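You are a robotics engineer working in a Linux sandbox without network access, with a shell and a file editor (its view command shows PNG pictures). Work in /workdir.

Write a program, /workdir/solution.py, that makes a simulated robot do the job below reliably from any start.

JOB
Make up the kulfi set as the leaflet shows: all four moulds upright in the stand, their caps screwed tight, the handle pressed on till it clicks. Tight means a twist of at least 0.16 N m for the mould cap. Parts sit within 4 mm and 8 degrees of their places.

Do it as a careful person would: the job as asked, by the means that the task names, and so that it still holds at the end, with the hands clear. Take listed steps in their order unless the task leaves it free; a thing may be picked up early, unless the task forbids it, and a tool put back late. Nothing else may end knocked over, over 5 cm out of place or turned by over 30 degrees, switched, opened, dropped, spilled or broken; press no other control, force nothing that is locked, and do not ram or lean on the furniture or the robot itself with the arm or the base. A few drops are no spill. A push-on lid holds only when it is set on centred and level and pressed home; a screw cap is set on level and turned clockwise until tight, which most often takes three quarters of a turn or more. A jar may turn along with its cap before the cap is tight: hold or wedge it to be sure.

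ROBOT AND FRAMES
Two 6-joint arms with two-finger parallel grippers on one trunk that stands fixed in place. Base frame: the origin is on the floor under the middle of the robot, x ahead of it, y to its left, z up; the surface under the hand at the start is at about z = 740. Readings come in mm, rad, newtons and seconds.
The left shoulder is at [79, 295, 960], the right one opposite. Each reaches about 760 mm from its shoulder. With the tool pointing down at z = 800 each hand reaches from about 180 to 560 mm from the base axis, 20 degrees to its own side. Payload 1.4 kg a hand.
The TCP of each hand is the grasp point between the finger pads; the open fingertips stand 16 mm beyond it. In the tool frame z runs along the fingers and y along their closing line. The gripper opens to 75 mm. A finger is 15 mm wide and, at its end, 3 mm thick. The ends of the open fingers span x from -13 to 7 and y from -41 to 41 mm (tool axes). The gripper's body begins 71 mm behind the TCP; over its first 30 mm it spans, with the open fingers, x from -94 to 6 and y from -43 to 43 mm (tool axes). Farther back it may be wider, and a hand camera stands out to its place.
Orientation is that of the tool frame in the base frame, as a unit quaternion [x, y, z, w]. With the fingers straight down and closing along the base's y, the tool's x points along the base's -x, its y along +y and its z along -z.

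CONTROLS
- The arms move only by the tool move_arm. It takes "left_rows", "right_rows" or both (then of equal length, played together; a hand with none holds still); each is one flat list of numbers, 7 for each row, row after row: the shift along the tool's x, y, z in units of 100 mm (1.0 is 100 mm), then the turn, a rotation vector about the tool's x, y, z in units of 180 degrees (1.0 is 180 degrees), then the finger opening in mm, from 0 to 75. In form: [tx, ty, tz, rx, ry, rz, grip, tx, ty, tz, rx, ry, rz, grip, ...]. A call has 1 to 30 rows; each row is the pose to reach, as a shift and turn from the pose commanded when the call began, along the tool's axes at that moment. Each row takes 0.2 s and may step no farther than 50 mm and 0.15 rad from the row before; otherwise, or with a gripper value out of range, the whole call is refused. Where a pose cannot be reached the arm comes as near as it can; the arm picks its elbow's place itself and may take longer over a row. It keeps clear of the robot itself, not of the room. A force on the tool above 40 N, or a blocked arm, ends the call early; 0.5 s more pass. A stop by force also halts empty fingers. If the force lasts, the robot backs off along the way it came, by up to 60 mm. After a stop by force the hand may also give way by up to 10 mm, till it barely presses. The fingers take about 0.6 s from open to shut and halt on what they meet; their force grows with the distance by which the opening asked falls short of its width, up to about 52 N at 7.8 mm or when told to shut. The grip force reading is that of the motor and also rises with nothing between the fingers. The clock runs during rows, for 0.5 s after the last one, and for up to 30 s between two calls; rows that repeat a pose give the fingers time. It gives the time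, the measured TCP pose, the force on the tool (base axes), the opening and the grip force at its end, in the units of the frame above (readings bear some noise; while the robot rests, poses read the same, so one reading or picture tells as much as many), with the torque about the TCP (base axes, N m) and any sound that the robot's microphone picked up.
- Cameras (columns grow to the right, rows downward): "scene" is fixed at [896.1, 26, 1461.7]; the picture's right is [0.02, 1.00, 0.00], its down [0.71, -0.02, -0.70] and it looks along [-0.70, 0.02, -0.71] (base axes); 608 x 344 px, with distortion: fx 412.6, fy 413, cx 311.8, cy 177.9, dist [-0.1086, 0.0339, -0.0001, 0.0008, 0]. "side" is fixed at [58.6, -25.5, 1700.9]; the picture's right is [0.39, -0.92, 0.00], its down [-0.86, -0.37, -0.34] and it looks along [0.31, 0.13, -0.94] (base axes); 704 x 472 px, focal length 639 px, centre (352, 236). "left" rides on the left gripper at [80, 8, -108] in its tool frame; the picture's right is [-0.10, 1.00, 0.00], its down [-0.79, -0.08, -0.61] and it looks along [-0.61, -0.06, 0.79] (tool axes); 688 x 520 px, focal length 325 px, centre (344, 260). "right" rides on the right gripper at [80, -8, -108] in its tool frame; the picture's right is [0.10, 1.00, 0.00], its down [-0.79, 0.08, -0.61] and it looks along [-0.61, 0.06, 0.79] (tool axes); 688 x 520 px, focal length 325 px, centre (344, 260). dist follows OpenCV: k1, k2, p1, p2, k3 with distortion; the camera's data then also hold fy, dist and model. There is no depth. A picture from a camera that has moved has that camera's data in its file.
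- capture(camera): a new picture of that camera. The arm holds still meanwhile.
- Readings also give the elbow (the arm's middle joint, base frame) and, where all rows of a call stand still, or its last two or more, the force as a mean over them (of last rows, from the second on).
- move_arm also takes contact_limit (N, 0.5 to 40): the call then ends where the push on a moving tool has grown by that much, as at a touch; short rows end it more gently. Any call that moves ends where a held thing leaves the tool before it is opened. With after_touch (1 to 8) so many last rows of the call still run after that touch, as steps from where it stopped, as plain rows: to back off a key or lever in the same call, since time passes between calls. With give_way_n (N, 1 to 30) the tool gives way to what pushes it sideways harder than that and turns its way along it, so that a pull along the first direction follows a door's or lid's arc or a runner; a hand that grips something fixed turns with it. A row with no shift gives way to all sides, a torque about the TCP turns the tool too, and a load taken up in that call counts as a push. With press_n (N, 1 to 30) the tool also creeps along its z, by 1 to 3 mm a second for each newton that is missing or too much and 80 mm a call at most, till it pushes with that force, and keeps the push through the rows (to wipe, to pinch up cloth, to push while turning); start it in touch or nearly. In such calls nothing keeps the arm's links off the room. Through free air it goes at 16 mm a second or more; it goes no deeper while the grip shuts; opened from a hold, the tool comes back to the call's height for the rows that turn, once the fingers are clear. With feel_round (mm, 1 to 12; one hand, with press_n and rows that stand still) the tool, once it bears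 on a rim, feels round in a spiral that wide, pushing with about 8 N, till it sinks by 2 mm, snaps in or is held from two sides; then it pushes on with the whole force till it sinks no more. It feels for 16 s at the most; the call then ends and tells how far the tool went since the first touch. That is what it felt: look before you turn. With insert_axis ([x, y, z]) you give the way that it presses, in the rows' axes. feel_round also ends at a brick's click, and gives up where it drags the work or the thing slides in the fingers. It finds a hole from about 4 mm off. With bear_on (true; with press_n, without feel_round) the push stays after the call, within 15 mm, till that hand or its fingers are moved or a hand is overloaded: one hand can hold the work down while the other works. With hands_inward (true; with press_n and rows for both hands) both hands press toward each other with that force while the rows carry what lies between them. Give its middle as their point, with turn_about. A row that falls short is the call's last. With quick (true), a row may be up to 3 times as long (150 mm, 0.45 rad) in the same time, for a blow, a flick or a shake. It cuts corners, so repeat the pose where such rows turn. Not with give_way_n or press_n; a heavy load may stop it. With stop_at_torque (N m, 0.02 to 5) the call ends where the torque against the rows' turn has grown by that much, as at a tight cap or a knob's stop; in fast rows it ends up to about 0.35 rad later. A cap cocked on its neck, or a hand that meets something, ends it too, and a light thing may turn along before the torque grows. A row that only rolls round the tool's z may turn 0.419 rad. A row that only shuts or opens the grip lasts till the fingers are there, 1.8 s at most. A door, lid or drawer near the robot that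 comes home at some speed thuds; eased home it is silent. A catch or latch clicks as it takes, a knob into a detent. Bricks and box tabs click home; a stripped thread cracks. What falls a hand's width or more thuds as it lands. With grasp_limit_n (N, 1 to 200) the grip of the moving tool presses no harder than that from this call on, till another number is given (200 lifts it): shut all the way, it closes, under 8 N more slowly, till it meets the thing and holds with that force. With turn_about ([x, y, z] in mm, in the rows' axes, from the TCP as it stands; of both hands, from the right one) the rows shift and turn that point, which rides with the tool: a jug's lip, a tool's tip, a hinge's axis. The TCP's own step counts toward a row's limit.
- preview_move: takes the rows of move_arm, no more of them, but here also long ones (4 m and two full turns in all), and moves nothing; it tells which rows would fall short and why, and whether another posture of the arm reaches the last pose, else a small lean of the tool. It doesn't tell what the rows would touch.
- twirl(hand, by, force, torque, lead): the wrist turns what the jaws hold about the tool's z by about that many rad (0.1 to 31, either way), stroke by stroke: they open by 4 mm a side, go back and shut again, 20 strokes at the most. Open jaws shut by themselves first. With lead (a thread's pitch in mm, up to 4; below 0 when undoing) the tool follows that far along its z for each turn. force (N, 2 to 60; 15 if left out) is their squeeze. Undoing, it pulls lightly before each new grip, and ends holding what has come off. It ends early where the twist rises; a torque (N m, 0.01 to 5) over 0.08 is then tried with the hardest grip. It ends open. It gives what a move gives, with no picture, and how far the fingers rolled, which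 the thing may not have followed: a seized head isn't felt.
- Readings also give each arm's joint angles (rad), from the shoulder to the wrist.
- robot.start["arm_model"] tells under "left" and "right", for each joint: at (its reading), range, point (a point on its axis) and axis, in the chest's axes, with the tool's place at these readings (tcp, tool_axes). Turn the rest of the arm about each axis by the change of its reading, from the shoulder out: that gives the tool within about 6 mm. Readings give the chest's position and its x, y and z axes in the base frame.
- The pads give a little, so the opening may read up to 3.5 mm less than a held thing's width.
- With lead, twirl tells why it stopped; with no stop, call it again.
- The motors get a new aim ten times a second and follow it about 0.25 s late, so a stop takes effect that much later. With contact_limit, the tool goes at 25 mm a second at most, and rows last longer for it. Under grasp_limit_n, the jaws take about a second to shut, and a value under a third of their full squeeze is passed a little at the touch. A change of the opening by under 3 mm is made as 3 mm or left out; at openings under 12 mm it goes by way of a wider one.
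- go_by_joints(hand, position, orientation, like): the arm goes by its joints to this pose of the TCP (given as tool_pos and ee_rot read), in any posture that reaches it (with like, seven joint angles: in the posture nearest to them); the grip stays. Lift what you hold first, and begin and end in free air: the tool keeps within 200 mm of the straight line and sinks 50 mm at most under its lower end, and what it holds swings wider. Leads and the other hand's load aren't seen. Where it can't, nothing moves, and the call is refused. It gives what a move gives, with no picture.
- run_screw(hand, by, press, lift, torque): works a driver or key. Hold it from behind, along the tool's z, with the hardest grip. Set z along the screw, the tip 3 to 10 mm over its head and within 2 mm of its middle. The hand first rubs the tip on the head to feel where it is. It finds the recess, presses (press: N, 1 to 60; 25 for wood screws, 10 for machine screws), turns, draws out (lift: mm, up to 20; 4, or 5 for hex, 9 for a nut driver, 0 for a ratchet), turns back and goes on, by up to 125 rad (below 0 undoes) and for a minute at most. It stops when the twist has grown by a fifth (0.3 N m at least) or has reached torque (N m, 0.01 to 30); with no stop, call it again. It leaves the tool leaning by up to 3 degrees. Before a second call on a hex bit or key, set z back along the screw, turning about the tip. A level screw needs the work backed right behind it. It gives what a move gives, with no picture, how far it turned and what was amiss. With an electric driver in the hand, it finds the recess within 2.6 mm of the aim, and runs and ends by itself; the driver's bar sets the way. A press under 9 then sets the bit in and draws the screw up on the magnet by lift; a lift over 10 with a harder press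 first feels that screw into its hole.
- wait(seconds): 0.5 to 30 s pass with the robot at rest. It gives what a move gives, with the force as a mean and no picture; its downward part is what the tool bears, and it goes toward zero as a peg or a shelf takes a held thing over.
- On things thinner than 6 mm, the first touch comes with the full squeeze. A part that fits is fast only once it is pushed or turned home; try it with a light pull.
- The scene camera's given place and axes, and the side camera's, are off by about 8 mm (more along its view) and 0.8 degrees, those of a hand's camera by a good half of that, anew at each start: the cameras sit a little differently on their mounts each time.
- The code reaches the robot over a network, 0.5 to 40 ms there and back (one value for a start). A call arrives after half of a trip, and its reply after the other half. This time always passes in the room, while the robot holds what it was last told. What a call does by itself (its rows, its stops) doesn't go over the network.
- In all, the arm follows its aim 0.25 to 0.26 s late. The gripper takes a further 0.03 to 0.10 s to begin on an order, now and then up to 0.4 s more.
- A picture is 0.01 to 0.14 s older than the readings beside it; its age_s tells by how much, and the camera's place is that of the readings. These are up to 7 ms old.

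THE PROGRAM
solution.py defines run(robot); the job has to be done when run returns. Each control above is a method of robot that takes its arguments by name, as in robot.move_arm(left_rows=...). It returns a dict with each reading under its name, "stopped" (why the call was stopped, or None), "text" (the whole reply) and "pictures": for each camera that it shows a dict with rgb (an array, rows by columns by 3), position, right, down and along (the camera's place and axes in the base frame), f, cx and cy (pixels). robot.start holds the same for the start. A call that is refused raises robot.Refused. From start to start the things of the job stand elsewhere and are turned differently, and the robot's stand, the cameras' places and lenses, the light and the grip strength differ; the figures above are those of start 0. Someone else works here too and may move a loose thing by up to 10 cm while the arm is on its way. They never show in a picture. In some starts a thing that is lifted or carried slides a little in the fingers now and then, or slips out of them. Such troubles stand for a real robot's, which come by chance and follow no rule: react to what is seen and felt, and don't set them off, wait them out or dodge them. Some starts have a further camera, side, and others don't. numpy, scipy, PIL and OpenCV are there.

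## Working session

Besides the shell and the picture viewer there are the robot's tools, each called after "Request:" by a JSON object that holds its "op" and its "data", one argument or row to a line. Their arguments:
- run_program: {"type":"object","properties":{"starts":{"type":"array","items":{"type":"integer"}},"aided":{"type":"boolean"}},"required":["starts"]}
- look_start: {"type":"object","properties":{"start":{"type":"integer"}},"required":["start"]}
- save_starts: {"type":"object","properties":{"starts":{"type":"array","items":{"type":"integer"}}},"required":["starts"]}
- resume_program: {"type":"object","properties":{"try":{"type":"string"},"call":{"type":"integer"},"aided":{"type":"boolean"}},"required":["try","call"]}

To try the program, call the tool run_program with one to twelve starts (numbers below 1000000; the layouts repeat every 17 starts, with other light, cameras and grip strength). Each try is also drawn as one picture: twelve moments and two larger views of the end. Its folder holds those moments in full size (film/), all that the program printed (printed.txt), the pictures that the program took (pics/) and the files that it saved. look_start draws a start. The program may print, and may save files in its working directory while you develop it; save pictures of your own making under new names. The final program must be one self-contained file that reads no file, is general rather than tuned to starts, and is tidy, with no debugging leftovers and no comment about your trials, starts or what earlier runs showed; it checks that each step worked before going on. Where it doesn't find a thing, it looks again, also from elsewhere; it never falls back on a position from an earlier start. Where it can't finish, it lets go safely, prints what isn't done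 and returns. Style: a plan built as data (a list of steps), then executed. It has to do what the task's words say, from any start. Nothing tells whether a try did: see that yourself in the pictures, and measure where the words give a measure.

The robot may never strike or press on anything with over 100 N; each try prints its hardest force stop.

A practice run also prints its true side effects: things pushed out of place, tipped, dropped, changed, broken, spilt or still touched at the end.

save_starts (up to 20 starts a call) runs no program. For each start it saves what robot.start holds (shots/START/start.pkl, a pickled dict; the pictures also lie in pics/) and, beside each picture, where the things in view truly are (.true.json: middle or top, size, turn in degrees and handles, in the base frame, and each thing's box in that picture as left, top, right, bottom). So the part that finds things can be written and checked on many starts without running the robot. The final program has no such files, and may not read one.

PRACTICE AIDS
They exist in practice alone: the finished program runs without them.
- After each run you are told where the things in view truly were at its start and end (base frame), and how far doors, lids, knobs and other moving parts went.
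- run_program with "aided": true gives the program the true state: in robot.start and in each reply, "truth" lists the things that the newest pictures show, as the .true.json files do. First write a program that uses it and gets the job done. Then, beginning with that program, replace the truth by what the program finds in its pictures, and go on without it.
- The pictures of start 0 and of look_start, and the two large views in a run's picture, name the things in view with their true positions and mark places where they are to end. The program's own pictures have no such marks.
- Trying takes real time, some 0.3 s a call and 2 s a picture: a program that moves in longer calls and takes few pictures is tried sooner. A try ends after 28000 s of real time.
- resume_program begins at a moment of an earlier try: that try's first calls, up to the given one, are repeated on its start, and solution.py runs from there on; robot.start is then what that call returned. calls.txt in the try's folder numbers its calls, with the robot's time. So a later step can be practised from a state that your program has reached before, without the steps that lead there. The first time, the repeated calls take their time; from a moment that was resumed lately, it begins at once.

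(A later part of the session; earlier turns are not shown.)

```bash
cd /workdir && cat src/10_math.py src/20_shapes.py
```

```text
"""Make up the kulfi set: moulds into the stand, caps screwed tight, handle pressed on.

The arms first calibrate themselves against the kit board with their own cameras. Every
part is then found by fitting its shape to pictures, just before it is touched, and every
step is checked afterwards. Lengths are in mm, angles in rad, poses are 4 x 4 matrices.
"""
import collections
import contextlib
import functools
import itertools

import cv2
import numpy as np
from scipy.optimize import least_squares
from scipy.spatial import ConvexHull
from scipy.spatial.distance import cdist
from scipy.spatial.transform import Rotation

# ---------------------------------------------------------------- geometry

UP = np.array([0.0, 0.0, 1.0])
DOWN = np.diag([-1.0, 1.0, -1.0])
DEG = np.pi / 180
norm, inv = np.linalg.norm, np.linalg.inv


def unit(v):
    v = np.asarray(v, float)
    return v / (norm(v, axis=-1, keepdims=True) + 1e-12)


def rx(a):
    c, s = np.cos(a), np.sin(a)
    return np.array([[1, 0, 0], [0, c, -s], [0, s, c]])


def ry(a):
    c, s = np.cos(a), np.sin(a)
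    return np.array([[c, 0, s], [0, 1, 0], [-s, 0, c]])


def rz(a):
    c, s = np.cos(a), np.sin(a)
    return np.array([[c, -s, 0], [s, c, 0], [0, 0, 1]])


def rotation(vector):
    return cv2.Rodrigues(np.array(vector, float))[0]


def rotvec(R):
    return Rotation.from_matrix(R).as_rotvec()


def pose(R, p):
    T = np.eye(4)
    T[:3, :3], T[:3, 3] = R, p
    return T


def shift(*p):
    return pose(np.eye(3), np.ravel(p))


def apply(T, p):
    return np.asarray(p, float) @ T[:3, :3].T + T[:3, 3]


def twist(v):
    return pose(rotation(v[3:6]), v[:3])


def untwist(T):
    return np.r_[T[:3, 3], rotvec(T[:3, :3])]


def angle(a, b):
    return np.arccos(np.clip(unit(a) @ unit(b), -1, 1))


def swing(a, b):
    """The shortest rotation that takes direction a to direction b."""
    return rotation(unit(np.cross(a, b)) * angle(a, b))


def nudge(T, v, about=(0, 0, 0)):
    """T shifted by v[:3] and turned by v[3:6] about a point of its own, in base axes."""
    pivot = apply(T, about)
    return pose(rotation(v[3:6]), pivot + v[:3]) @ shift(-pivot) @ T


def raised(T, height):
    return shift(0, 0, height) @ T


def heading(T, axis=0):
    return np.arctan2(T[1, axis], T[0, axis])


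def between(path, step):
    """Points along a path, after its first, no farther apart than step in any coordinate."""
    return [a + (b - a) * s for a, b in zip(path, path[1:])
            for s in np.linspace(0, 1, 2 + int(abs(b - a).max() / step))[1:]]


def ramp(x, zero, one):
    return np.clip((x - zero) / (one - zero), 0, 1)


# ---------------------------------------------------------------- kinematics of an arm

SIDES = {"left": 1.0, "right": -1.0}
UPPER_ARM, FOREARM, FOREARM_BEND, WRIST = 264.0, 252.24, 0.2402, 73.9
WRIST_TO_TCP = np.array([43.6, 0.0, 166.6])
JOINT_MIN = np.array([-2.583, -1.536, 0.035, -1.536, 0.035, -2.059])
JOINT_MAX = np.array([3.019, 2.059, 3.054, 1.536, 3.107, 2.059])


def arm_base(side):
    return np.array([60.0, 300.0 * side, 960.0])


def forward(side, q):
    """Tool pose, the points shoulder / elbow / forearm end / wrist, and the wrist's axes."""
    yaw = rz(-side * q[0])
    shoulder = arm_base(side) + 20 * yaw[:, 0]
    elbow = shoulder + UPPER_ARM * yaw @ ry(q[1])[:, 2]
    forearm = elbow + FOREARM * yaw @ ry(q[1] + q[2] - FOREARM_BEND)[:, 2]
    pitch = yaw @ ry(q[1] + q[2] + q[3])
    wrist = forearm + WRIST * pitch[:, 2]
    R = pitch @ rx(-side * (q[4] - np.pi / 2)) @ rz(-side * q[5])
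    return pose(R, wrist + R @ WRIST_TO_TCP), np.array([shoulder, elbow, forearm, wrist]), pitch


def inverse(side, T):
    """Joint angles for a tool pose, and the room left to the nearest limit (< 0: no reach)."""
    R = T[:3, :3]
    w = T[:3, 3] - R @ WRIST_TO_TCP - arm_base(side)
    yaw = np.arctan2(w[1], w[0])
    M = rz(-yaw) @ R
    lean = np.arcsin(np.clip(M[1, 2], -1, 1))
    pitch = np.arctan2(M[0, 2], M[2, 2]) % (2 * np.pi)
    roll = (ry(pitch) @ rx(-lean)).T @ M
    out, up = np.hypot(w[0], w[1]) - 20 - WRIST * np.sin(pitch), w[2] - WRIST * np.cos(pitch)
    span = np.hypot(out, up)
    bend = np.arccos(np.clip((span**2 - UPPER_ARM**2 - FOREARM**2) / (2 * UPPER_ARM * FOREARM), -1, 1))
    q1 = np.arctan2(out, up) - np.arctan2(FOREARM * np.sin(bend), UPPER_ARM + FOREARM * np.cos(bend))
    q2 = bend + FOREARM_BEND
    q = np.array([-side * yaw, q1, q2, pitch - q1 - q2, np.pi / 2 + side * lean,
                  -side * np.arctan2(roll[1, 0], roll[0, 0])])
    return q, min((q - JOINT_MIN).min(), (JOINT_MAX - q).min(), (UPPER_ARM + FOREARM - span) / 100)


# An arm's errors: its base (6), its joints' zeros (6), its tool (6), the sag of two wrist joints (2).
ERROR_MEAN = np.r_[np.zeros(12), 2.3, 0, 2.0, np.zeros(3), 0.008, 0.008]
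ERROR_SPREAD = np.r_[15, 15, 8, [0.015] * 3, [0.01] * 3, 0.05, 0.05, 0.04, 4, 4, 5, [0.01] * 3, 0.004, 0.004]
JOINT_STIFFNESS = np.array([80.0, 80.0, 80.0, 10.0, 10.0, 10.0])


def deflection(side, q, force):
    """How far the joints' aims must lie beyond q for the tool to push with a force (N, base axes)."""
    levers = np.array([forward(side, q + d)[0] - forward(side, q)[0] for d in np.eye(6) * 1e-4])[:, :3, 3] * 10
    return levers @ force / JOINT_STIFFNESS


def true_tool(side, q, error):
    """Where the tool truly is when the joints read q."""
    T, (_, _, forearm, wrist), pitch = forward(side, q)
    hand, middle = apply(T, (-40, 0, -100)), (forearm + wrist) / 2
    lever = lambda arm, axis: (axis[1] * arm[0] - axis[0] * arm[1]) * 0.0098
    sag = np.zeros(6)
    sag[3] = error[18] * lever(0.9 * (hand - forearm) + 0.6 * (middle - forearm), pitch[:, 1])
    sag[4] = error[19] * lever(0.9 * (hand - wrist), -side * pitch[:, 0])
    base = nudge(shift(arm_base(side)), error[:6]) @ shift(-arm_base(side))
    return base @ forward(side, q + error[6:12] + sag)[0] @ twist(error[12:18])


# ---------------------------------------------------------------- shapes

NOTHING, GREEN, ORANGE, RED, GREY, MIRROR, DARK = range(7)
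BLOCK_EDGES = [(i + a, (i + b) % 4 + c) for i in range(4) for a, b, c in ((0, 1, 0), (4, 1, 4), (0, 0, 4))]


def box(low, high, turn=0.0):
    quad = [(low[0], low[1]), (high[0], low[1]), (high[0], high[1]), (low[0], high[1])]
    return np.array([(x, y, z) for z in (low[2], high[2]) for x, y in quad], float) @ rz(turn).T


def corner_gap(beyond):
    """Distance to a body from how far points lie beyond its sides in each direction."""
    return norm(np.maximum(beyond, 0), axis=1) + np.minimum(beyond.max(1), 0)


class Shape:
    """A body of one colour: profiles (r, z) turned about upright axes, and convex blocks.

    solids are the simpler profiles that the hands keep clear of.
    """

    def __init__(self, name, colour, lathes=(), blocks=(), solids=()):
        self.name, self.colour = name, colour
        self.solids = [(np.array(at), *np.array(profile, float).T) for at, profile in solids]
        self.cones = np.array([(*at, *a, *b) for at, profile in lathes
                               for a, b in zip(profile, profile[1:])], float).reshape(-1, 6)
        self.planes = [ConvexHull(block).equations for block in blocks]
        points, steps, flanks = [], [], []
        for at, profile in lathes:
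            for r, z in sorted(set(profile)):
                if r > 0:
                    a = np.linspace(0, 2 * np.pi, int(np.clip(r * 2.2, 16, 110)), endpoint=False)
                    points.append(np.c_[np.cos(a), np.sin(a), 0 * a] * r + (*at, z))
                    steps.append(np.c_[-np.sin(a), np.cos(a), 0 * a] * 2 * np.pi * r / len(a))
        for block in blocks:
            for i, j in BLOCK_EDGES:
                edge = block[j] - block[i]
                n = int(np.clip(norm(edge) / 2.5, 2, 70))
                points.append(block[i] + (np.arange(n)[:, None] + 0.5) / n * edge)
                steps.append(np.tile(edge / n, (n, 1)))
        for x, y, r0, z0, r1, z1 in self.cones:
            n = int(abs(z1 - z0) / 2.5)
            flanks += [(x, y, r0 + s * (r1 - r0), z0 + s * (z1 - z0), (r1 - r0) / (z1 - z0), abs(z1 - z0) / n, side)
                       for s in (np.arange(n) + 0.5) / max(n, 1) for side in (1, -1)]
        self.points, self.steps = np.vstack(points), np.vstack(steps)
        self.flanks = np.array(flanks).reshape(-1, 7)
        low, high = self.points.min(0), self.points.max(0)
        self.centre, self.radius = (low + high) / 2, norm(high - low) / 2 + 1

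    def outline(self, eye):
        """Points on all edges and on the flanks as seen from eye, each with a step along its line."""
        x, y, r, z, slope, dz, side = self.flanks.T
        ex, ey = eye[0] - x, eye[1] - y
        graze = np.clip((r + slope * (eye[2] - z)) / (np.hypot(ex, ey) + 1e-9), -1, 1)
        a = np.arctan2(ey, ex) + side * np.arccos(graze)
        c, s = np.cos(a), np.sin(a)
        return (np.vstack([self.points, np.c_[x + r * c, y + r * s, z]]),
                np.vstack([self.steps, np.c_[slope * c * dz, slope * s * dz, dz]]))

    def depth(self, eye, rays):
        """How far each ray from eye goes before it meets the body."""
        result = np.full(len(rays), np.inf)
        to_centre = self.centre - eye
        near = np.flatnonzero(to_centre @ to_centre - (rays @ to_centre) ** 2 < self.radius**2)
        d, best = rays[near], result[near]
        with np.errstate(all="ignore"):
            if len(self.cones):
                x, y, r0, z0, r1, z1 = self.cones.T
                height = np.where(abs(z1 - z0) < 0.02, 0.02, z1 - z0)
                slope = (r1 - r0) / height
                ex, ey, er = eye[0] - x, eye[1] - y, r0 + slope * (eye[2] - z0)
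                dx, dy, dz = d[:, :1], d[:, 1:2], d[:, 2:]
                a, b = dx * dx + dy * dy - (slope * dz) ** 2, ex * dx + ey * dy - er * slope * dz
                root = np.sqrt(b * b - a * (ex * ex + ey * ey - er * er))
                for t in ((-b - root) / a, (-b + root) / a):
                    s = (eye[2] + t * dz - z0) / height
                    best = np.minimum(best, np.where((s >= 0) & (s <= 1) & (t > 0), t, np.inf).min(1))
            for planes in self.planes:
                rate = d @ planes[:, :3].T
                t = -(planes[:, :3] @ eye + planes[:, 3]) / rate
                enter, leave = np.where(rate < 0, t, -np.inf).max(1), np.where(rate > 0, t, np.inf).min(1)
                best = np.minimum(best, np.where((enter < leave) & (enter > 0), enter, np.inf))
        result[near] = best
        return result

    def gap(self, points):
        """How far each point is from the body."""
        gaps = []
        for at, r, z in self.solids:
            out = np.hypot(*(points[:, :2] - at).T) - np.interp(points[:, 2], z, r)
            gaps.append(corner_gap(np.c_[out, np.maximum(z[0] - points[:, 2], points[:, 2] - z[-1])]))
        return np.min(gaps, 0)


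TABLE_Z, BOARD_Z = 740.0, 752.0
BOARD_HALF = np.array([150.0, 320.0])
MIDDLE = (0, 0)
RING_TURNS = np.array([45, 135, 225, 315]) * DEG
RINGS = [(54 * np.cos(a), 54 * np.sin(a)) for a in RING_TURNS]
STAND_RADIUS, CUP_FLOOR, RING_TOP, PEG_TOP = 80.2, 3.0, 43.6, 54.0
MOULD_LENGTH, CAP_HEIGHT, HANDLE_LENGTH = 96.5, 16.0, 97.4
MOULD_PROFILE = [(0, 0), (10.8, 0), (20.6, 80.7), (20.6, 84.5), (19.6, 85), (19.6, MOULD_LENGTH), (0, MOULD_LENGTH)]
CAP_PROFILE = [(0, 0.5), (24.1, 0.5), (24.1, 15.1), (23.6, 15.6), (0, 15.6)]
HANDLE_PROFILE = [(0, 0), (9, 0), (9, 12.6), (6.2, 19.5), (6.2, 71.9), (13.2, 78.4), (13.2, 92),
                  (9.4, HANDLE_LENGTH), (0, HANDLE_LENGTH)]

TABLE = Shape("table", GREY, blocks=[box((150, -900, TABLE_Z - 5), (900, 900, TABLE_Z))])
# The robot's own fixed parts as boxes: the bar under the arms, the two shoulders, the post.
TRUNK = np.array([[(-80, -433.3, 793.5), (162, 433.3, 857)], [(0, 240, 857), (120, 360, 1020)],
                  [(0, -360, 857), (120, -240, 1020)], [(-60, -40, 857), (20, 40, 1700)]], float)
BAR = Shape("bar", DARK, blocks=[box(*TRUNK[0])])
BOARD = Shape("kit board", GREEN, blocks=[box((-147.8, -317.8, -1), (147.8, 317.8, -0.5))])
STAND = Shape(
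    "stand", ORANGE,
    [(MIDDLE, [(STAND_RADIUS, 1.8), (STAND_RADIUS, 2.8), (0, 2.8)]),
     (MIDDLE, [(9.3, 2.8), (9.3, RING_TOP), (4, RING_TOP), (4, PEG_TOP), (0, PEG_TOP)])]
    + [(at, [(16.25, 39), (21.8, 39), (21.8, RING_TOP), (16.25, RING_TOP), (16.25, 39)]) for at in RINGS],
    [block for a in RING_TURNS
     for block in (box((5, -2.7, 39), (33, 2.7, RING_TOP), a), box((72.1, -3.8, 2.8), (75, 3.8, 39), a))],
    [(MIDDLE, [(STAND_RADIUS, 0), (STAND_RADIUS, 3)]), (MIDDLE, [(30, 0), (30, RING_TOP)]),
     (MIDDLE, [(4, 0), (4, PEG_TOP)])] + [(at, [(22, 0), (22, RING_TOP)]) for at in RINGS])
MOULD = Shape("mould", MIRROR, [(MIDDLE, MOULD_PROFILE)],
              solids=[(MIDDLE, [(10.8, 0), (20.6, 80.7), (20.6, MOULD_LENGTH)])])
CAP = Shape("cap", RED, [(MIDDLE, CAP_PROFILE)], solids=[(MIDDLE, [(24.3, 0), (24.3, CAP_HEIGHT)])])
HANDLE = Shape("handle", ORANGE, [(MIDDLE, HANDLE_PROFILE)],
               solids=[(MIDDLE, [(9, 0), (9, 13), (6.5, 22), (6.5, 64), (13.2, 77), (13.2, HANDLE_LENGTH)])])

# How a loose part lies on a level surface: the angle of its axis from upright, the height of its middle.
RESTING = {STAND: (0.0, STAND.centre[2]), CAP: (0.0, CAP.centre[2]),
           MOULD: (83 * DEG, 16.3), HANDLE: (87.3 * DEG, 11.5)}

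# The board has four cradles of low chocks for the moulds, and a stud.
CRADLES = [(x, y) for x in (-66.5, 68.5) for y in (190, 265)]
CHOCKS = np.array([(x + dx, y + side * dy, 3.5) for x, y in CRADLES for dx, dy in ((-30, 15), (20, 20.5))
                   for side in (1, -1)] + [(-84, -193, 5)])

# A finger's cross-sections along the tool: z, back edge x, inner face y, outer face y.
FINGER_FRONT = 4.9
FINGER_SECTIONS = np.array([(14, -7.5, -0.3, 2.2), (-12.5, -31.3, 0.7, 7.05),
                            (-46, -66.5, 4.5, 21.2), (-62, -90, 4.5, 26)])


def finger(side, first, last):
    quads = [[(FINGER_FRONT, side * inner, z), (FINGER_FRONT, side * outer, z),
              (back, side * outer, z), (back, side * inner, z)] for z, back, inner, outer in FINGER_SECTIONS]
    return Shape("finger", DARK, blocks=[np.array(quads[i] + quads[i + 1]) for i in range(first, last)])


FINGERS = {side: (finger(side, 0, 2), finger(side, 2, 3)) for side in (1, -1)}
GRIPPER_BODY = Shape("gripper", DARK, blocks=[box((-92, -70, -130), (6, 70, -56))])


def gripper_parts(tool, opening, weight=0):
    parts = [(GRIPPER_BODY, tool, 0)]
    for side, (tip, root) in FINGERS.items():
        at = tool @ shift(0, side * opening / 2, 0)
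        parts += [(tip, at, weight), (root, at, 0)]
    return parts


@functools.lru_cache(None)
def hand_balls(side, opening):
    """Balls (x, y, z, radius; tool frame) that cover the fingers, the gripper and its camera."""
    balls = []
    for z in (15, 9, 2, -6, -15, -25, -35, -46, -55, -63):
        back, *faces = (np.interp(-z, -FINGER_SECTIONS[:, 0], column) for column in FINGER_SECTIONS.T[1:])
        balls += [(x, way * (opening / 2 + y), z, 0) for way in (1, -1) for y in faces
                  for x in np.linspace(FINGER_FRONT + 1, back - 1, 3 + int(-back / 15))]
    balls += [(x, y, -83, 14) for x in np.linspace(-82, -6, 5) for y in np.linspace(-36, 36, 5)]
    balls += [(-43.6, 0, z, 38) for z in (-115, -145)]
    balls += [(x, side * 8, -108, 9) for x in (10, 25, 40, 55)] + [(84, side * 8, -113, 20)]
    return np.array(balls, float)
```

```bash
cd /workdir && cat src/30_vision.py
```

```text
# ---------------------------------------------------------------- pictures

# The room over the table in cells: MAP is one layer of them, LAYERS are the layers' heights.
CELL = 5.0
MAP = np.dstack(np.meshgrid(np.arange(110, 760, CELL), np.arange(-640, 720, CELL), 0, indexing="ij"))
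LAYERS = np.arange(TABLE_Z, TABLE_Z + 150, CELL)


class Picture:
    """One picture, free of distortion and colour cast, with a map for each colour of the kit."""

    def __init__(self, data, on_hand):
        self.focal = np.array([data["f"], data.get("fy", data["f"])])
        self.middle = np.array([data["cx"], data["cy"]]) - 0.5
        self.rgb = np.ascontiguousarray(data["rgb"])
        if data.get("dist") is not None:
            K = np.vstack([np.c_[np.diag(self.focal), self.middle], UP])
            self.rgb = cv2.undistort(self.rgb, K, np.array(data["dist"], float))
        axes = Rotation.from_matrix(np.c_[data["right"], data["down"], data["along"]]).as_matrix()
        self.camera = pose(axes, data["position"])
        self.own_parts = []
        image = cv2.GaussianBlur(self.rgb.astype(np.float32) / 255, (0, 0), 0.7)
        self.size = np.array(image.shape[1::-1])
        if on_hand:
            cast = np.median(image[450:505, 260:430].reshape(-1, 3), 0)
        else:
            top = image.max(2)
            cast = image[(top - image.min(2) < 0.3 * top) & (top > 0.12) & (top < 0.9)].mean(0)
        image *= cast.mean() / cast
        self.tones = np.sqrt(image)
        hue, sat, val = cv2.split(cv2.cvtColor(cv2.GaussianBlur(image, (0, 0), 0.6), cv2.COLOR_RGB2HSV))
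        hue = np.where(hue > 270, hue - 360, hue)
        green = ramp(hue, 75, 100) * ramp(hue, 195, 175) * ramp(sat, 0.08, 0.17) * ramp(val, 0.6, 0.45)
        orange = ramp(hue, 10, 17) * ramp(hue, 55, 45) * ramp(sat, 0.38, 0.56) * ramp(val, 0.08, 0.15)
        red = ramp(hue, 17, 10) * ramp(hue, -35, -22) * ramp(sat, 0.25, 0.4) * ramp(val, 0.06, 0.12)
        plain = np.clip(1 - green - orange - red, 0, 1)
        grey, dark = plain * ramp(val, 0.1, 0.35), plain * ramp(val, 0.36, 0.26)
        self.colours = [m.astype(np.float32) for m in (0 * hue, green, orange, red, grey, grey, dark)]

    def project(self, points):
        return points[..., :2] / np.maximum(points[..., 2:], 1.0) * self.focal + self.middle

    def inside(self, pixels, margin=3):
        return ((pixels > margin) & (pixels < self.size - 1 - margin)).all(-1)

    @staticmethod
    def read(image, pixels):
        pixels = pixels.astype(np.float32)
        return cv2.remap(image, pixels[..., 0], pixels[..., 1], cv2.INTER_LINEAR, borderMode=cv2.BORDER_REPLICATE)

    def cast(self, scene, pixels):
        """Depth, index and colour of what a scene (in the camera's frame) shows at these pixels."""
        rays = unit(np.c_[(pixels - self.middle) / self.focal, np.ones(len(pixels))])
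        depths = np.array([shape.depth(inv(T)[:3, 3], rays @ T[:3, :3]) for shape, T, _ in scene]
                          + [np.full(len(rays), 1e4)])
        first = depths.argmin(0)
        return depths.min(0), first, np.array([shape.colour for shape, _, _ in scene] + [NOTHING])[first]

    def render(self, scene, cell):
        """The depths and the colours that a scene ought to show, in cells of so many pixels."""
        columns, rows = (np.arange(n // cell) * cell + (cell - 1) / 2 for n in self.size)
        pixels = np.dstack(np.meshgrid(columns, rows))
        return [image.reshape(pixels.shape[:2]) for image in self.cast(scene, pixels.reshape(-1, 2))[::2]]

    def displacement(self, scene, colour, cell=4, reach=25):
        """By how many pixels what has this colour lies off the place where the scene puts it."""
        drawn = (self.render(scene, cell)[1] == colour).astype(np.float32)
        seen = cv2.resize(self.colours[colour], drawn.shape[::-1], interpolation=cv2.INTER_AREA)
        pattern = 1.5 * drawn - 0.5 * cv2.dilate(drawn, np.ones((7, 7), np.uint8))
        scores = cv2.matchTemplate(np.pad(seen, reach), pattern, cv2.TM_CCORR)
        return (np.array(cv2.minMaxLoc(scores)[3]) - reach) * cell

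    def from_above(self, image, z):
        """An image of this picture's size, laid onto the map of the table at height z."""
        seen = apply(inv(self.camera), MAP + z * UP)
        pixels = self.project(seen)
        return self.read(image, pixels) * (self.inside(pixels) & (seen[..., 2] > 30))

    def votes(self, known, colour, points):
        """Whether a colour shows at each point of a grid, and whether the known bodies let the picture tell.

        What mirrors is told from the table by its shading.
        """
        image = self.colours[colour]
        if colour == MIRROR:
            slope = np.hypot(*np.gradient(cv2.GaussianBlur(self.tones.mean(2), (0, 0), 1.5)))
            image = image * ramp(cv2.GaussianBlur(slope, (0, 0), 2), 0.004, 0.008)
        depth, drawn = self.render(in_view(self, known), 4)
        depth = cv2.erode(np.where(drawn == colour, 0, depth).astype(np.float32), np.ones((3, 3), np.uint8))
        seen = apply(inv(self.camera), points)
        pixels = self.project(seen)
        telling = self.inside(pixels) & (seen[..., 2] > 30) & (norm(seen, axis=2) < self.read(depth, (pixels - 1.5) / 4))
        return self.read(image, pixels) * telling, telling

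    def edges(self, scene, index):
        """The edge points of one body of the scene that ought to show, with the colours beside them."""
        shape, T, _ = scene[index]
        points, steps = shape.outline(inv(T)[:3, 3])
        seen = apply(T, points)
        pixels = self.project(seen)
        steps = self.project(apply(T, points + steps)) - pixels
        length = norm(steps, axis=1)
        keep = np.flatnonzero((seen[:, 2] > 15) & self.inside(pixels) & (length > 0.3))
        normals, far = unit(np.c_[-steps[keep, 1], steps[keep, 0]]), norm(seen[keep], axis=1)
        (da, ia, ca), (db, ib, cb) = (self.cast(scene, pixels[keep] + s * normals) for s in (-0.4, 0.4))
        shows = ((np.where(da < db, ia, ib) == index) & (abs(np.minimum(da, db) - far) < 7)
                 & (np.maximum(da, db) > far - 1.5) & ((ca != cb) | (abs(da - db) > 8)))
        keep = keep[shows]
        return dict(points=points[keep], pixels=pixels[keep], normals=normals[shows], before=ca[shows],
                    after=cb[shows], share=np.minimum(length[keep] / 4, 1))

    def match(self, edges, span):
        """For each edge point: the offset along its normal of the best real edge, and how sure it is."""
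        offsets = np.arange(-span - 3, span + 4.0)
        rows = np.arange(len(edges["pixels"]))
        at = edges["pixels"][:, None] + edges["normals"][:, None] * offsets[:, None]
        tones = self.read(self.tones, at)
        slope = norm(tones[:, 3:-1] - tones[:, 1:-3], axis=2)
        colours = np.array([self.read(m, at) for m in self.colours])
        behind, ahead = (colours[..., :-6] + colours[..., 1:-5]) / 2, (colours[..., 6:] + colours[..., 5:-1]) / 2
        a, b = edges["before"], edges["after"]
        change = (behind - ahead)[a, rows] + (ahead - behind)[b, rows]
        fits = np.where((a == b)[:, None], 0.5 * (behind * ahead)[a, rows], change / ((a > 0) * 1.0 + (b > 0))[:, None])
        any_colour = 0.35 * ((a == MIRROR) | (b == MIRROR))[:, None]
        fits = any_colour + (1 - any_colour) * np.clip(fits, 0, 1)
        low, mid, high = slope[:, :-2], slope[:, 1:-1], slope[:, 2:]
        score = (mid >= low) * (mid > high) * fits * mid / (mid + 0.04)
        best = (score * np.exp(-0.7 * (offsets[3:-3] / span) ** 2)).argmax(1)
        low, mid, high, score = (m[rows, best] for m in (low, mid, high, score))
        fine = np.clip((low - high) / np.minimum(2 * (low - 2 * mid + high), -1e-6), -0.5, 0.5)
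        return offsets[3:-3][best] + fine, np.where(score > 0.12, score, 0)


class Fit:
    """Fits parameters x so that the bodies' edges lie on the edges in the pictures.

    layout(x) gives for each picture a list of (shape, pose in the camera's frame, weight); bodies of
    weight 0 only hide others. x is drawn toward 0 with the given spread. found is the number of
    outline points that were met, share their part of those that ought to show.
    """

    def __init__(self, pictures, layout, spread, spans, start=None):
        spread = np.asarray(spread, float)
        self.x = np.zeros(len(spread)) if start is None else np.array(start, float)
        self.covariance, self.found, self.share = np.diag(spread**2), 0.0, 0.0
        for span in spans:
            self.lines = []
            for view, (picture, scene) in enumerate(zip(pictures, layout(self.x))):
                for index, (_, _, weight) in enumerate(scene):
                    edges = picture.edges(scene, index) if weight else None
                    if edges and len(edges["share"]):
                        offset, score = picture.match(edges, span)
                        self.lines.append(dict(edges, view=view, index=index, score=score * weight,
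                                               aim=(edges["pixels"] * edges["normals"]).sum(1) + offset))
            if not self.lines:
                return
            misses = lambda x: self.misses(pictures, layout(x))
            weights, miss = self.joined("score") * self.joined("share"), misses(self.x)
            J = np.array([(misses(self.x + d) - miss) * 1e3 for d in np.diag(spread * 1e-3)]).T
            step = np.zeros(len(spread))
            for scale in np.geomspace(max(span * 0.6, 1), max(span * 0.15, 0.7), 6):
                w = weights / (1 + ((miss + J @ step) / scale) ** 2) ** 2 / (2 * scale) ** 2
                H = J.T @ (J * w[:, None]) + np.eye(len(spread))
                step = -np.linalg.solve(H, J.T @ (w * miss) + self.x / spread)
            self.x = self.x + step * spread
        self.covariance = np.linalg.inv(H) * np.outer(spread, spread)
        self.met = (abs(misses(self.x)) < 2) & (weights > 0)
        outline = self.joined("share") * (self.joined("before") != self.joined("after"))
        self.found = outline[self.met].sum()
        self.share = self.found / max(outline.sum(), 1)

    def joined(self, key):
        return np.concatenate([line[key] for line in self.lines])

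    def misses(self, pictures, scenes):
        pixels = np.vstack([pictures[line["view"]].project(apply(scenes[line["view"]][line["index"]][1], line["points"]))
                            for line in self.lines])
        return (pixels * self.joined("normals")).sum(1) - self.joined("aim")


def in_view(picture, bodies, camera=None):
    """Bodies given in the base frame, as a scene for this picture, with the hand that took it."""
    to_camera = inv(picture.camera if camera is None else camera)
    return [(shape, to_camera @ T, weight) for shape, T, weight in bodies] + picture.own_parts


def fit_body(pictures, shape, T, spread, backdrop, spans=(16, 8, 4, 3)):
    """Fits one body near pose T. The bodies of the backdrop may hide it or lie behind it."""
    fixed = [in_view(picture, backdrop) for picture in pictures]
    to_cameras = [inv(picture.camera) for picture in pictures]

    def layout(x):
        moved = nudge(T, x, shape.centre)
        return [[(shape, to_camera @ moved, 1)] + rest for to_camera, rest in zip(to_cameras, fixed)]

    fit = Fit(pictures, layout, spread, spans)
    fit.pose = nudge(T, fit.x, shape.centre)
    return fit


def presence(pictures, shape, T, backdrop):
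    """How surely a body shows at pose T, from 0 to 1: by its colour or, if it mirrors, by a dark mouth in a bright rim."""
    if shape.colour == MIRROR:
        circles = np.array([[rz(a) @ (r, 0, MOULD_LENGTH) for a in np.arange(0, 360, 12) * DEG] for r in (11, *range(15, 25))])
        inner = circles[0]
    else:
        inner = shape.points * (0.6, 0.6, 1)
        inner[:, 2] = np.clip(inner[:, 2], 3, inner[:, 2].max() - 3)
    votes = []
    for picture in pictures:
        scene = in_view(picture, [(shape, T, 0)] + backdrop)
        seen = apply(scene[0][1], inner)
        pixels = picture.project(seen)
        telling = picture.inside(pixels) & (seen[:, 2] > 15) & (picture.cast(scene, pixels)[1] == 0)
        if shape.colour == MIRROR:
            tones = picture.read(picture.tones, picture.project(apply(scene[0][1], circles)))
            vote = ramp(tones[1:].min(2).max(0) - tones[0].max(1), 0.04, 0.16)
        else:
            vote = picture.read(picture.colours[shape.colour], pixels[None])[0]
            telling &= picture.cast(scene[1:], pixels)[2] != shape.colour
        votes += list(vote[telling])
    return np.mean(votes) if len(votes) > 10 else 0.0


def attitudes(shape):
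    """Rotations that spread a body's axis over all directions, each with whether it rests that way on a level surface."""
    resting = RESTING[shape][0]
    for tilt in np.arange(resting % 0.36, np.pi / 2 if shape is CAP else np.pi, 0.36):
        for turn in np.linspace(0, 2 * np.pi, 1 + int(shape.radius / 2.5 * np.sin(tilt)), endpoint=False):
            yield rz(turn) @ ry(tilt), abs(tilt - resting) < 0.01


def search(evidence, shape):
    """The likeliest poses of a body in layers of evidence, the best first.

    A pose scores by the evidence within the body, less that beside it, and a little for being at rest.
    """
    cells = np.argwhere(evidence > 0.5)
    cells = cells[::1 + len(cells) // 30000]
    probes = np.random.default_rng(0).uniform(-1, 1, (20000, 3)) * (shape.radius + 15)
    gaps = shape.gap(probes + shape.centre)
    inner, outer = probes[gaps < -1.5][:60], probes[(gaps > 7) & (gaps < 13)][:40]
    padded = np.pad(evidence, 16)
    strides = np.array(padded.strides) // padded.itemsize
    mean = lambda points: padded.ravel()[np.add.outer((cells + 16) @ strides, (points / CELL).round().astype(int) @ strides)].mean(1)
    middles, tried = MAP[cells[:, 0], cells[:, 1]] + np.outer(LAYERS[cells[:, 2]], UP), list(attitudes(shape))
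    low = middles[:, 2] < BOARD_Z + RESTING[shape][1] + CELL
    scores = np.array([mean(inner @ R.T) - 0.4 * mean(outer @ R.T) + 0.1 * (rests & low) for R, rests in tried])
    best = scores.max(0)
    while best.max(initial=0) > 0.3:
        i = best.argmax()
        yield pose(tried[scores[:, i].argmax()][0], middles[i]) @ shift(-shape.centre)
        best[norm(middles - middles[i], axis=1) < 36] = 0
```

```bash
cd /workdir && cat src/50_world.py
```

```text
# ---------------------------------------------------------------- the table, and ways to handle what is on it

def grasps(height, behind, *leans):
    """Tool poses in a part's frame: aimed at a height on its axis, leaning from that axis by so many degrees."""
    return [pose(ry(-lean * DEG) @ DOWN, (0, 0, height)) @ shift(0, 0, -behind) for lean in leans]


# How a part is taken: the opening before, the widths and the squeeze when it is held, and the grasps
# for fitting it to the stand and for only carrying it, the handiest first.
Grip = collections.namedtuple("Grip", "opening widths squeeze fitting carrying")
GRIPS = {MOULD: Grip(62, (32, 44), 35, grasps(82, 6, 63, 70, 75, 56, -50),
                     grasps(82, 6, 83, -83, 70, 100, -100, -65, 56, 115, -115, -50)),
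         CAP: Grip(64, (43, 50), 200, grasps(8, 10.5, 0), grasps(8, 10.5, 0, 15, -15, -25, 28, -34, 38, 50, 62)),
         HANDLE: Grip(46, (9, 29), 200, grasps(85, 6, -55, 62, -65, 72),
                      grasps(45, 6, 87, -87, 70, -70, 105, -105, 55, -55, 120, -120) + grasps(85, 6, 87, -87, 120, -120)),
         STAND: Grip(30, (3, 21), 200, [], grasps(47, 14, 10, 20, 30, 0))}
SPINS = np.arange(0, 360, 15) * DEG
# The height of a part's lower end over the stand's foot, when it is home and when it just begins to enter.
HOME = {MOULD: CUP_FLOOR, CAP: 88.5, HANDLE: RING_TOP}
ENTRY = {MOULD: RING_TOP, CAP: 100.5, HANDLE: PEG_TOP}
APPROACH, HOVER = 45.0, 15.0
WORK_DISTANCE = 336.0

Hold = collections.namedtuple("Hold", "cost arm pick")


class Part:
    """A thing of the kit. home tells that it has been screwed tight or has clicked on."""

    def __init__(self, shape, T):
        self.shape, self.pose, self.home = shape, T, False

    def middle(self):
        return apply(self.pose, self.shape.centre)


def lying(shape, xy, turn, floor=BOARD_Z):
    """The pose of a part at rest on a level surface."""
    tilt, height = RESTING[shape]
    return pose(rz(turn) @ ry(tilt), (*xy, floor + height)) @ shift(-shape.centre)


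def travel_in(shape):
    """From how far above its home a part is brought straight down."""
    return ENTRY[shape] - HOME[shape] + HOVER


def backed(T, distance=APPROACH):
    return T @ shift(0, 0, -distance)


def aligned(tool, held, goal):
    """The tool pose next to this one that lays the axis of the held part on that of the goal."""
    now = tool @ held
    return pose(swing(now[:3, 2], goal[:3, 2]), goal[:3, 3]) @ shift(-now[:3, 3]) @ tool


def strain(arm, T):
    """A small cost for a wrist that is bent or rolled far from its middle."""
    q = inverse(arm.side, T)[0]
    return 0.2 * (q[4] - np.pi / 2) ** 2 + 0.05 * q[5] ** 2


def trunk_gap(points):
    return np.min([corner_gap(np.maximum(low - points, points - high)) for low, high in TRUNK], 0)


def work_centre(arms):
    return np.mean([arm_base(arm.side) + arm.error[:3] for arm in arms], 0)[:2] + (WORK_DISTANCE, 0)


def skew(T):
    """How far the stand is turned from having its rings square to the robot."""
    return (heading(T) + 45 * DEG) % (90 * DEG) - 45 * DEG


def misplacement(arms, T):
    """How far the stand at pose T is from where the hands can work each ring together. Up to 1 will do."""
    return norm(np.r_[(T[:2, 3] - work_centre(arms)) / (28, 25), skew(T) / (6 * DEG)])


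class World:
    """The board, the stand, the loose parts, and the parts fitted to the stand by (shape, ring).

    mishaps are the tool poses at which a step has failed.
    """

    def __init__(self, board, stand):
        self.board, self.stand = Part(BOARD, board), Part(STAND, stand)
        self.loose, self.fitted, self.mishaps = [], {}, []

    def parts(self, without=()):
        return [part for part in (self.stand, *self.loose, *self.fitted.values()) if part not in without]

    def backdrop(self, *without):
        bodies = [part for part in (self.board, *self.parts()) if part not in without]
        return [(TABLE, np.eye(4), 0), (BAR, np.eye(4), 0)] + [(part.shape, part.pose, 0) for part in bodies]

    def seat(self, shape, ring, heights=HOME):
        return self.stand.pose @ shift(*(MIDDLE if ring is None else RINGS[ring]), heights[shape])

    def move(self, part, T):
        step = T @ inv(part.pose)
        for each in [part, *(self.fitted.values() if part is self.stand else ())]:
            each.pose = step @ each.pose

    def beyond_board(self, points):
        return (abs(apply(inv(self.board.pose), points)[..., :2]) - BOARD_HALF).max(-1)

    def floor(self, points, margin=3):
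        return np.where(self.beyond_board(points) < margin, BOARD_Z, TABLE_Z)

    # clearance
    def gaps(self, points, without=()):
        """How far each point is from the robot's trunk, the leaflet, the chocks and the parts.

        The leaflet leans back somewhere beyond the board, so that room is shunned rather than barred.
        """
        on_board = apply(inv(self.board.pose), points)
        leaflet = (BOARD_HALF[0] + 17 + 0.55 * on_board[:, 2] - on_board[:, 0]) * 0.87
        gaps = [trunk_gap(points) - 4, np.maximum(leaflet, 7.5 + 0.15 * leaflet),
                norm(on_board[:, None] - CHOCKS, axis=2).min(1) - 3]
        for part in self.parts(without):
            if norm(points - part.middle(), axis=1).min() < part.shape.radius + 80:
                gaps.append(part.shape.gap(apply(inv(part.pose), points)))
        return np.min(gaps, 0)

    def clearance(self, arm, q, opening, held=None, without=()):
        """The least gap round the hand, the wrist and a held part. The floor may come a little nearer."""
        T, as_read, (points, radii) = arm.tool(q), forward(arm.side, q)[0], arm.balls(q, opening)
        if held:
            skin = apply(T @ held.pose, held.shape.points[::7])
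            points, radii = np.vstack([points, skin]), np.r_[radii, np.zeros(len(skin))]
        gaps = [self.gaps(points, without), points[:, 2] - self.floor(points) + 5,
                trunk_gap(apply(as_read @ inv(T), points)) - 8]
        return (np.min(gaps, 0) - radii).min()

    def risk(self, arm, poses, opening, without=()):
        """Grows where reach or clearance is tight in these poses, or the first is near a mishap; infinite if barred."""
        if min(inverse(arm.side, T)[1] for T in poses) < -0.15:
            return np.inf
        worst = 0.0
        for T in poses:
            q, room = arm.solve(T, 1)
            gap = self.clearance(arm, q, opening, without=without) if room > 0.09 else -1
            if gap < 1:
                return np.inf
            worst = max(worst, ramp(room, 0.4, 0.09) ** 2 + 2 * ramp(gap, 9, 1) ** 2)
        apart = [norm(untwist(inv(T) @ poses[0]) / ([40] * 3 + [0.35] * 3)) for T in self.mishaps]
        return worst + 0.6 * ramp(np.array(apart), 1, 0).sum()

    def route(self, arm, goal, other):
        """Postures that take the arm to a goal posture over everything and past the other arm, lifting from the shoulder."""
        start, best = arm.joints(), (-np.inf, None)
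        lifted = lambda q, by: q - by * np.eye(6)[1]
        clear = lambda q: min(self.clearance(arm, q, arm.opening(), arm.held), arm.gap_to(other, q))
        ends = clear(start), clear(goal)
        for first, last in sorted(itertools.product((0, 0.14, 0.3, 0.5), repeat=2), key=sum):
            path = [lifted(start, first), lifted(goal, last), goal]
            spare = min(clear(q) - min(25, ends[0] + 60 * norm(q - start), ends[1] + 60 * norm(q - goal))
                        for q in between([start] + path, 0.05))
            if spare > -2:
                return path
            best = max(best, (spare, path), key=lambda option: option[0])
        if best[0] < -18:
            raise Failed(f"no free way for the {arm.name} arm")
        return best[1]

    # grasps
    def best_spin(self, arm, shape, T, grasp, entry=0.0, without=()):
        """Cost and tool pose of the best way round for a grasp on a part at T, which it enters from entry above."""
        best = (np.inf, None)
        for spin in SPINS[::6] if shape is STAND else SPINS:
            tool = T @ pose(rz(spin), np.zeros(3)) @ grasp
            level = abs(tool[2, 1]) if abs(T[2, 2]) < 0.6 else 0.0
            if tool[2, 2] < -0.2 and level < 0.55:
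                poses = [tool, backed(tool), backed(tool, 15)] + [raised(tool, h) for h in (entry / 2, entry) if entry]
                cost = self.risk(arm, poses, GRIPS[shape].opening, without) + 3 * level**2 + strain(arm, tool)
                best = min(best, (cost, tool), key=lambda option: option[0])
        return best

    def transfer(self, arms, part, goal, choice, entry=0.0, at=None):
        """The best Hold, from a choice of grasps, that takes a part (as it lies, or from at) to a goal, or None."""
        holds = []
        for arm, (rank, grasp) in itertools.product(arms, enumerate(choice)):
            least = min([hold.cost for hold in holds], default=np.inf) - 0.08 * rank
            if least > 0:
                cost, pick = self.best_spin(arm, part.shape, part.pose if at is None else at, grasp, without=[part])
                if cost < least:
                    cost += self.best_spin(arm, part.shape, goal, grasp, entry, [part])[0]
                    holds.append(Hold(cost + 0.08 * rank, arm, pick))
        return min((hold for hold in holds if hold.cost < np.inf), key=lambda hold: hold.cost, default=None)

    def fitting(self, arms, part, ring, at=None):
        shape = part.shape
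        return self.transfer(arms, part, self.seat(shape, ring), GRIPS[shape].fitting, travel_in(shape), at)

    # free places
    def board_grid(self, margin, pitch):
        xs, ys = (np.arange(-half, half + 1, pitch) for half in BOARD_HALF - margin)
        return apply(self.board.pose, [(x, y, 0) for x in xs for y in ys])[:, :2]

    def spots(self, part, shunned=None):
        """Poses in which a part could be set aside, the handiest first, away from a shunned pose of the stand."""
        shape, spots = part.shape, []
        if shape is MOULD:
            spots = [lying(shape, apply(self.board.pose, (*at, 0))[:2], heading(self.board.pose)) for at in CRADLES]
            spots = [T for T in spots if all(norm(other.middle() - apply(T, shape.centre)) > 60
                                             for other in self.parts([part]))]
        flat = []
        for xy in self.board_grid(shape.radius + 5, 30):
            side = min(SIDES.values(), key=lambda side: norm(xy - arm_base(side)[:2]))
            out = xy - arm_base(side)[:2]
            for turn in (0,) if shape is CAP else (0, 180, 90, -90):
                T = lying(shape, xy, np.arctan2(out[1], out[0]) + turn * DEG)
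                gap = self.gaps(apply(T, shape.points[::5]), [part]).min()
                if gap > 15 and (shunned is None or norm(xy - shunned[:2, 3]) > STAND_RADIUS + shape.radius + 25):
                    flat.append((abs(norm(out) - 330) + 0.1 * norm(xy - part.middle()[:2]) + 4 * max(45 - gap, 0), T))
        return spots + [T for _, T in sorted(flat, key=lambda spot: spot[0])]

    def in_the_way(self, T):
        """The loose parts that would touch the stand at pose T."""
        return [part for part in self.loose
                if norm(apply(inv(T) @ part.pose, part.shape.points)[:, :2], axis=1).min() < STAND_RADIUS + 10]

    def work_places(self, arms):
        """Poses in which the stand would be well placed, the least trouble first."""
        places, chocks = [], apply(self.board.pose, CHOCKS)
        for offset in itertools.product(range(-18, 19, 6), repeat=2):
            T = pose(rz(heading(self.stand.pose) - skew(self.stand.pose)), (*(work_centre(arms) + offset), BOARD_Z))
            on_chock = max(STAND_RADIUS + 15 - norm(chocks - T[:3, 3], axis=1).min(), 0)
            overhang = max(self.beyond_board(T[:3, 3]) + STAND_RADIUS, 0)
            places.append((misplacement(arms, T) ** 2 + 0.1 * on_chock + 0.02 * overhang + 0.2 * len(self.in_the_way(T)), T))
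        return [T for _, T in sorted(places, key=lambda place: place[0])]
```

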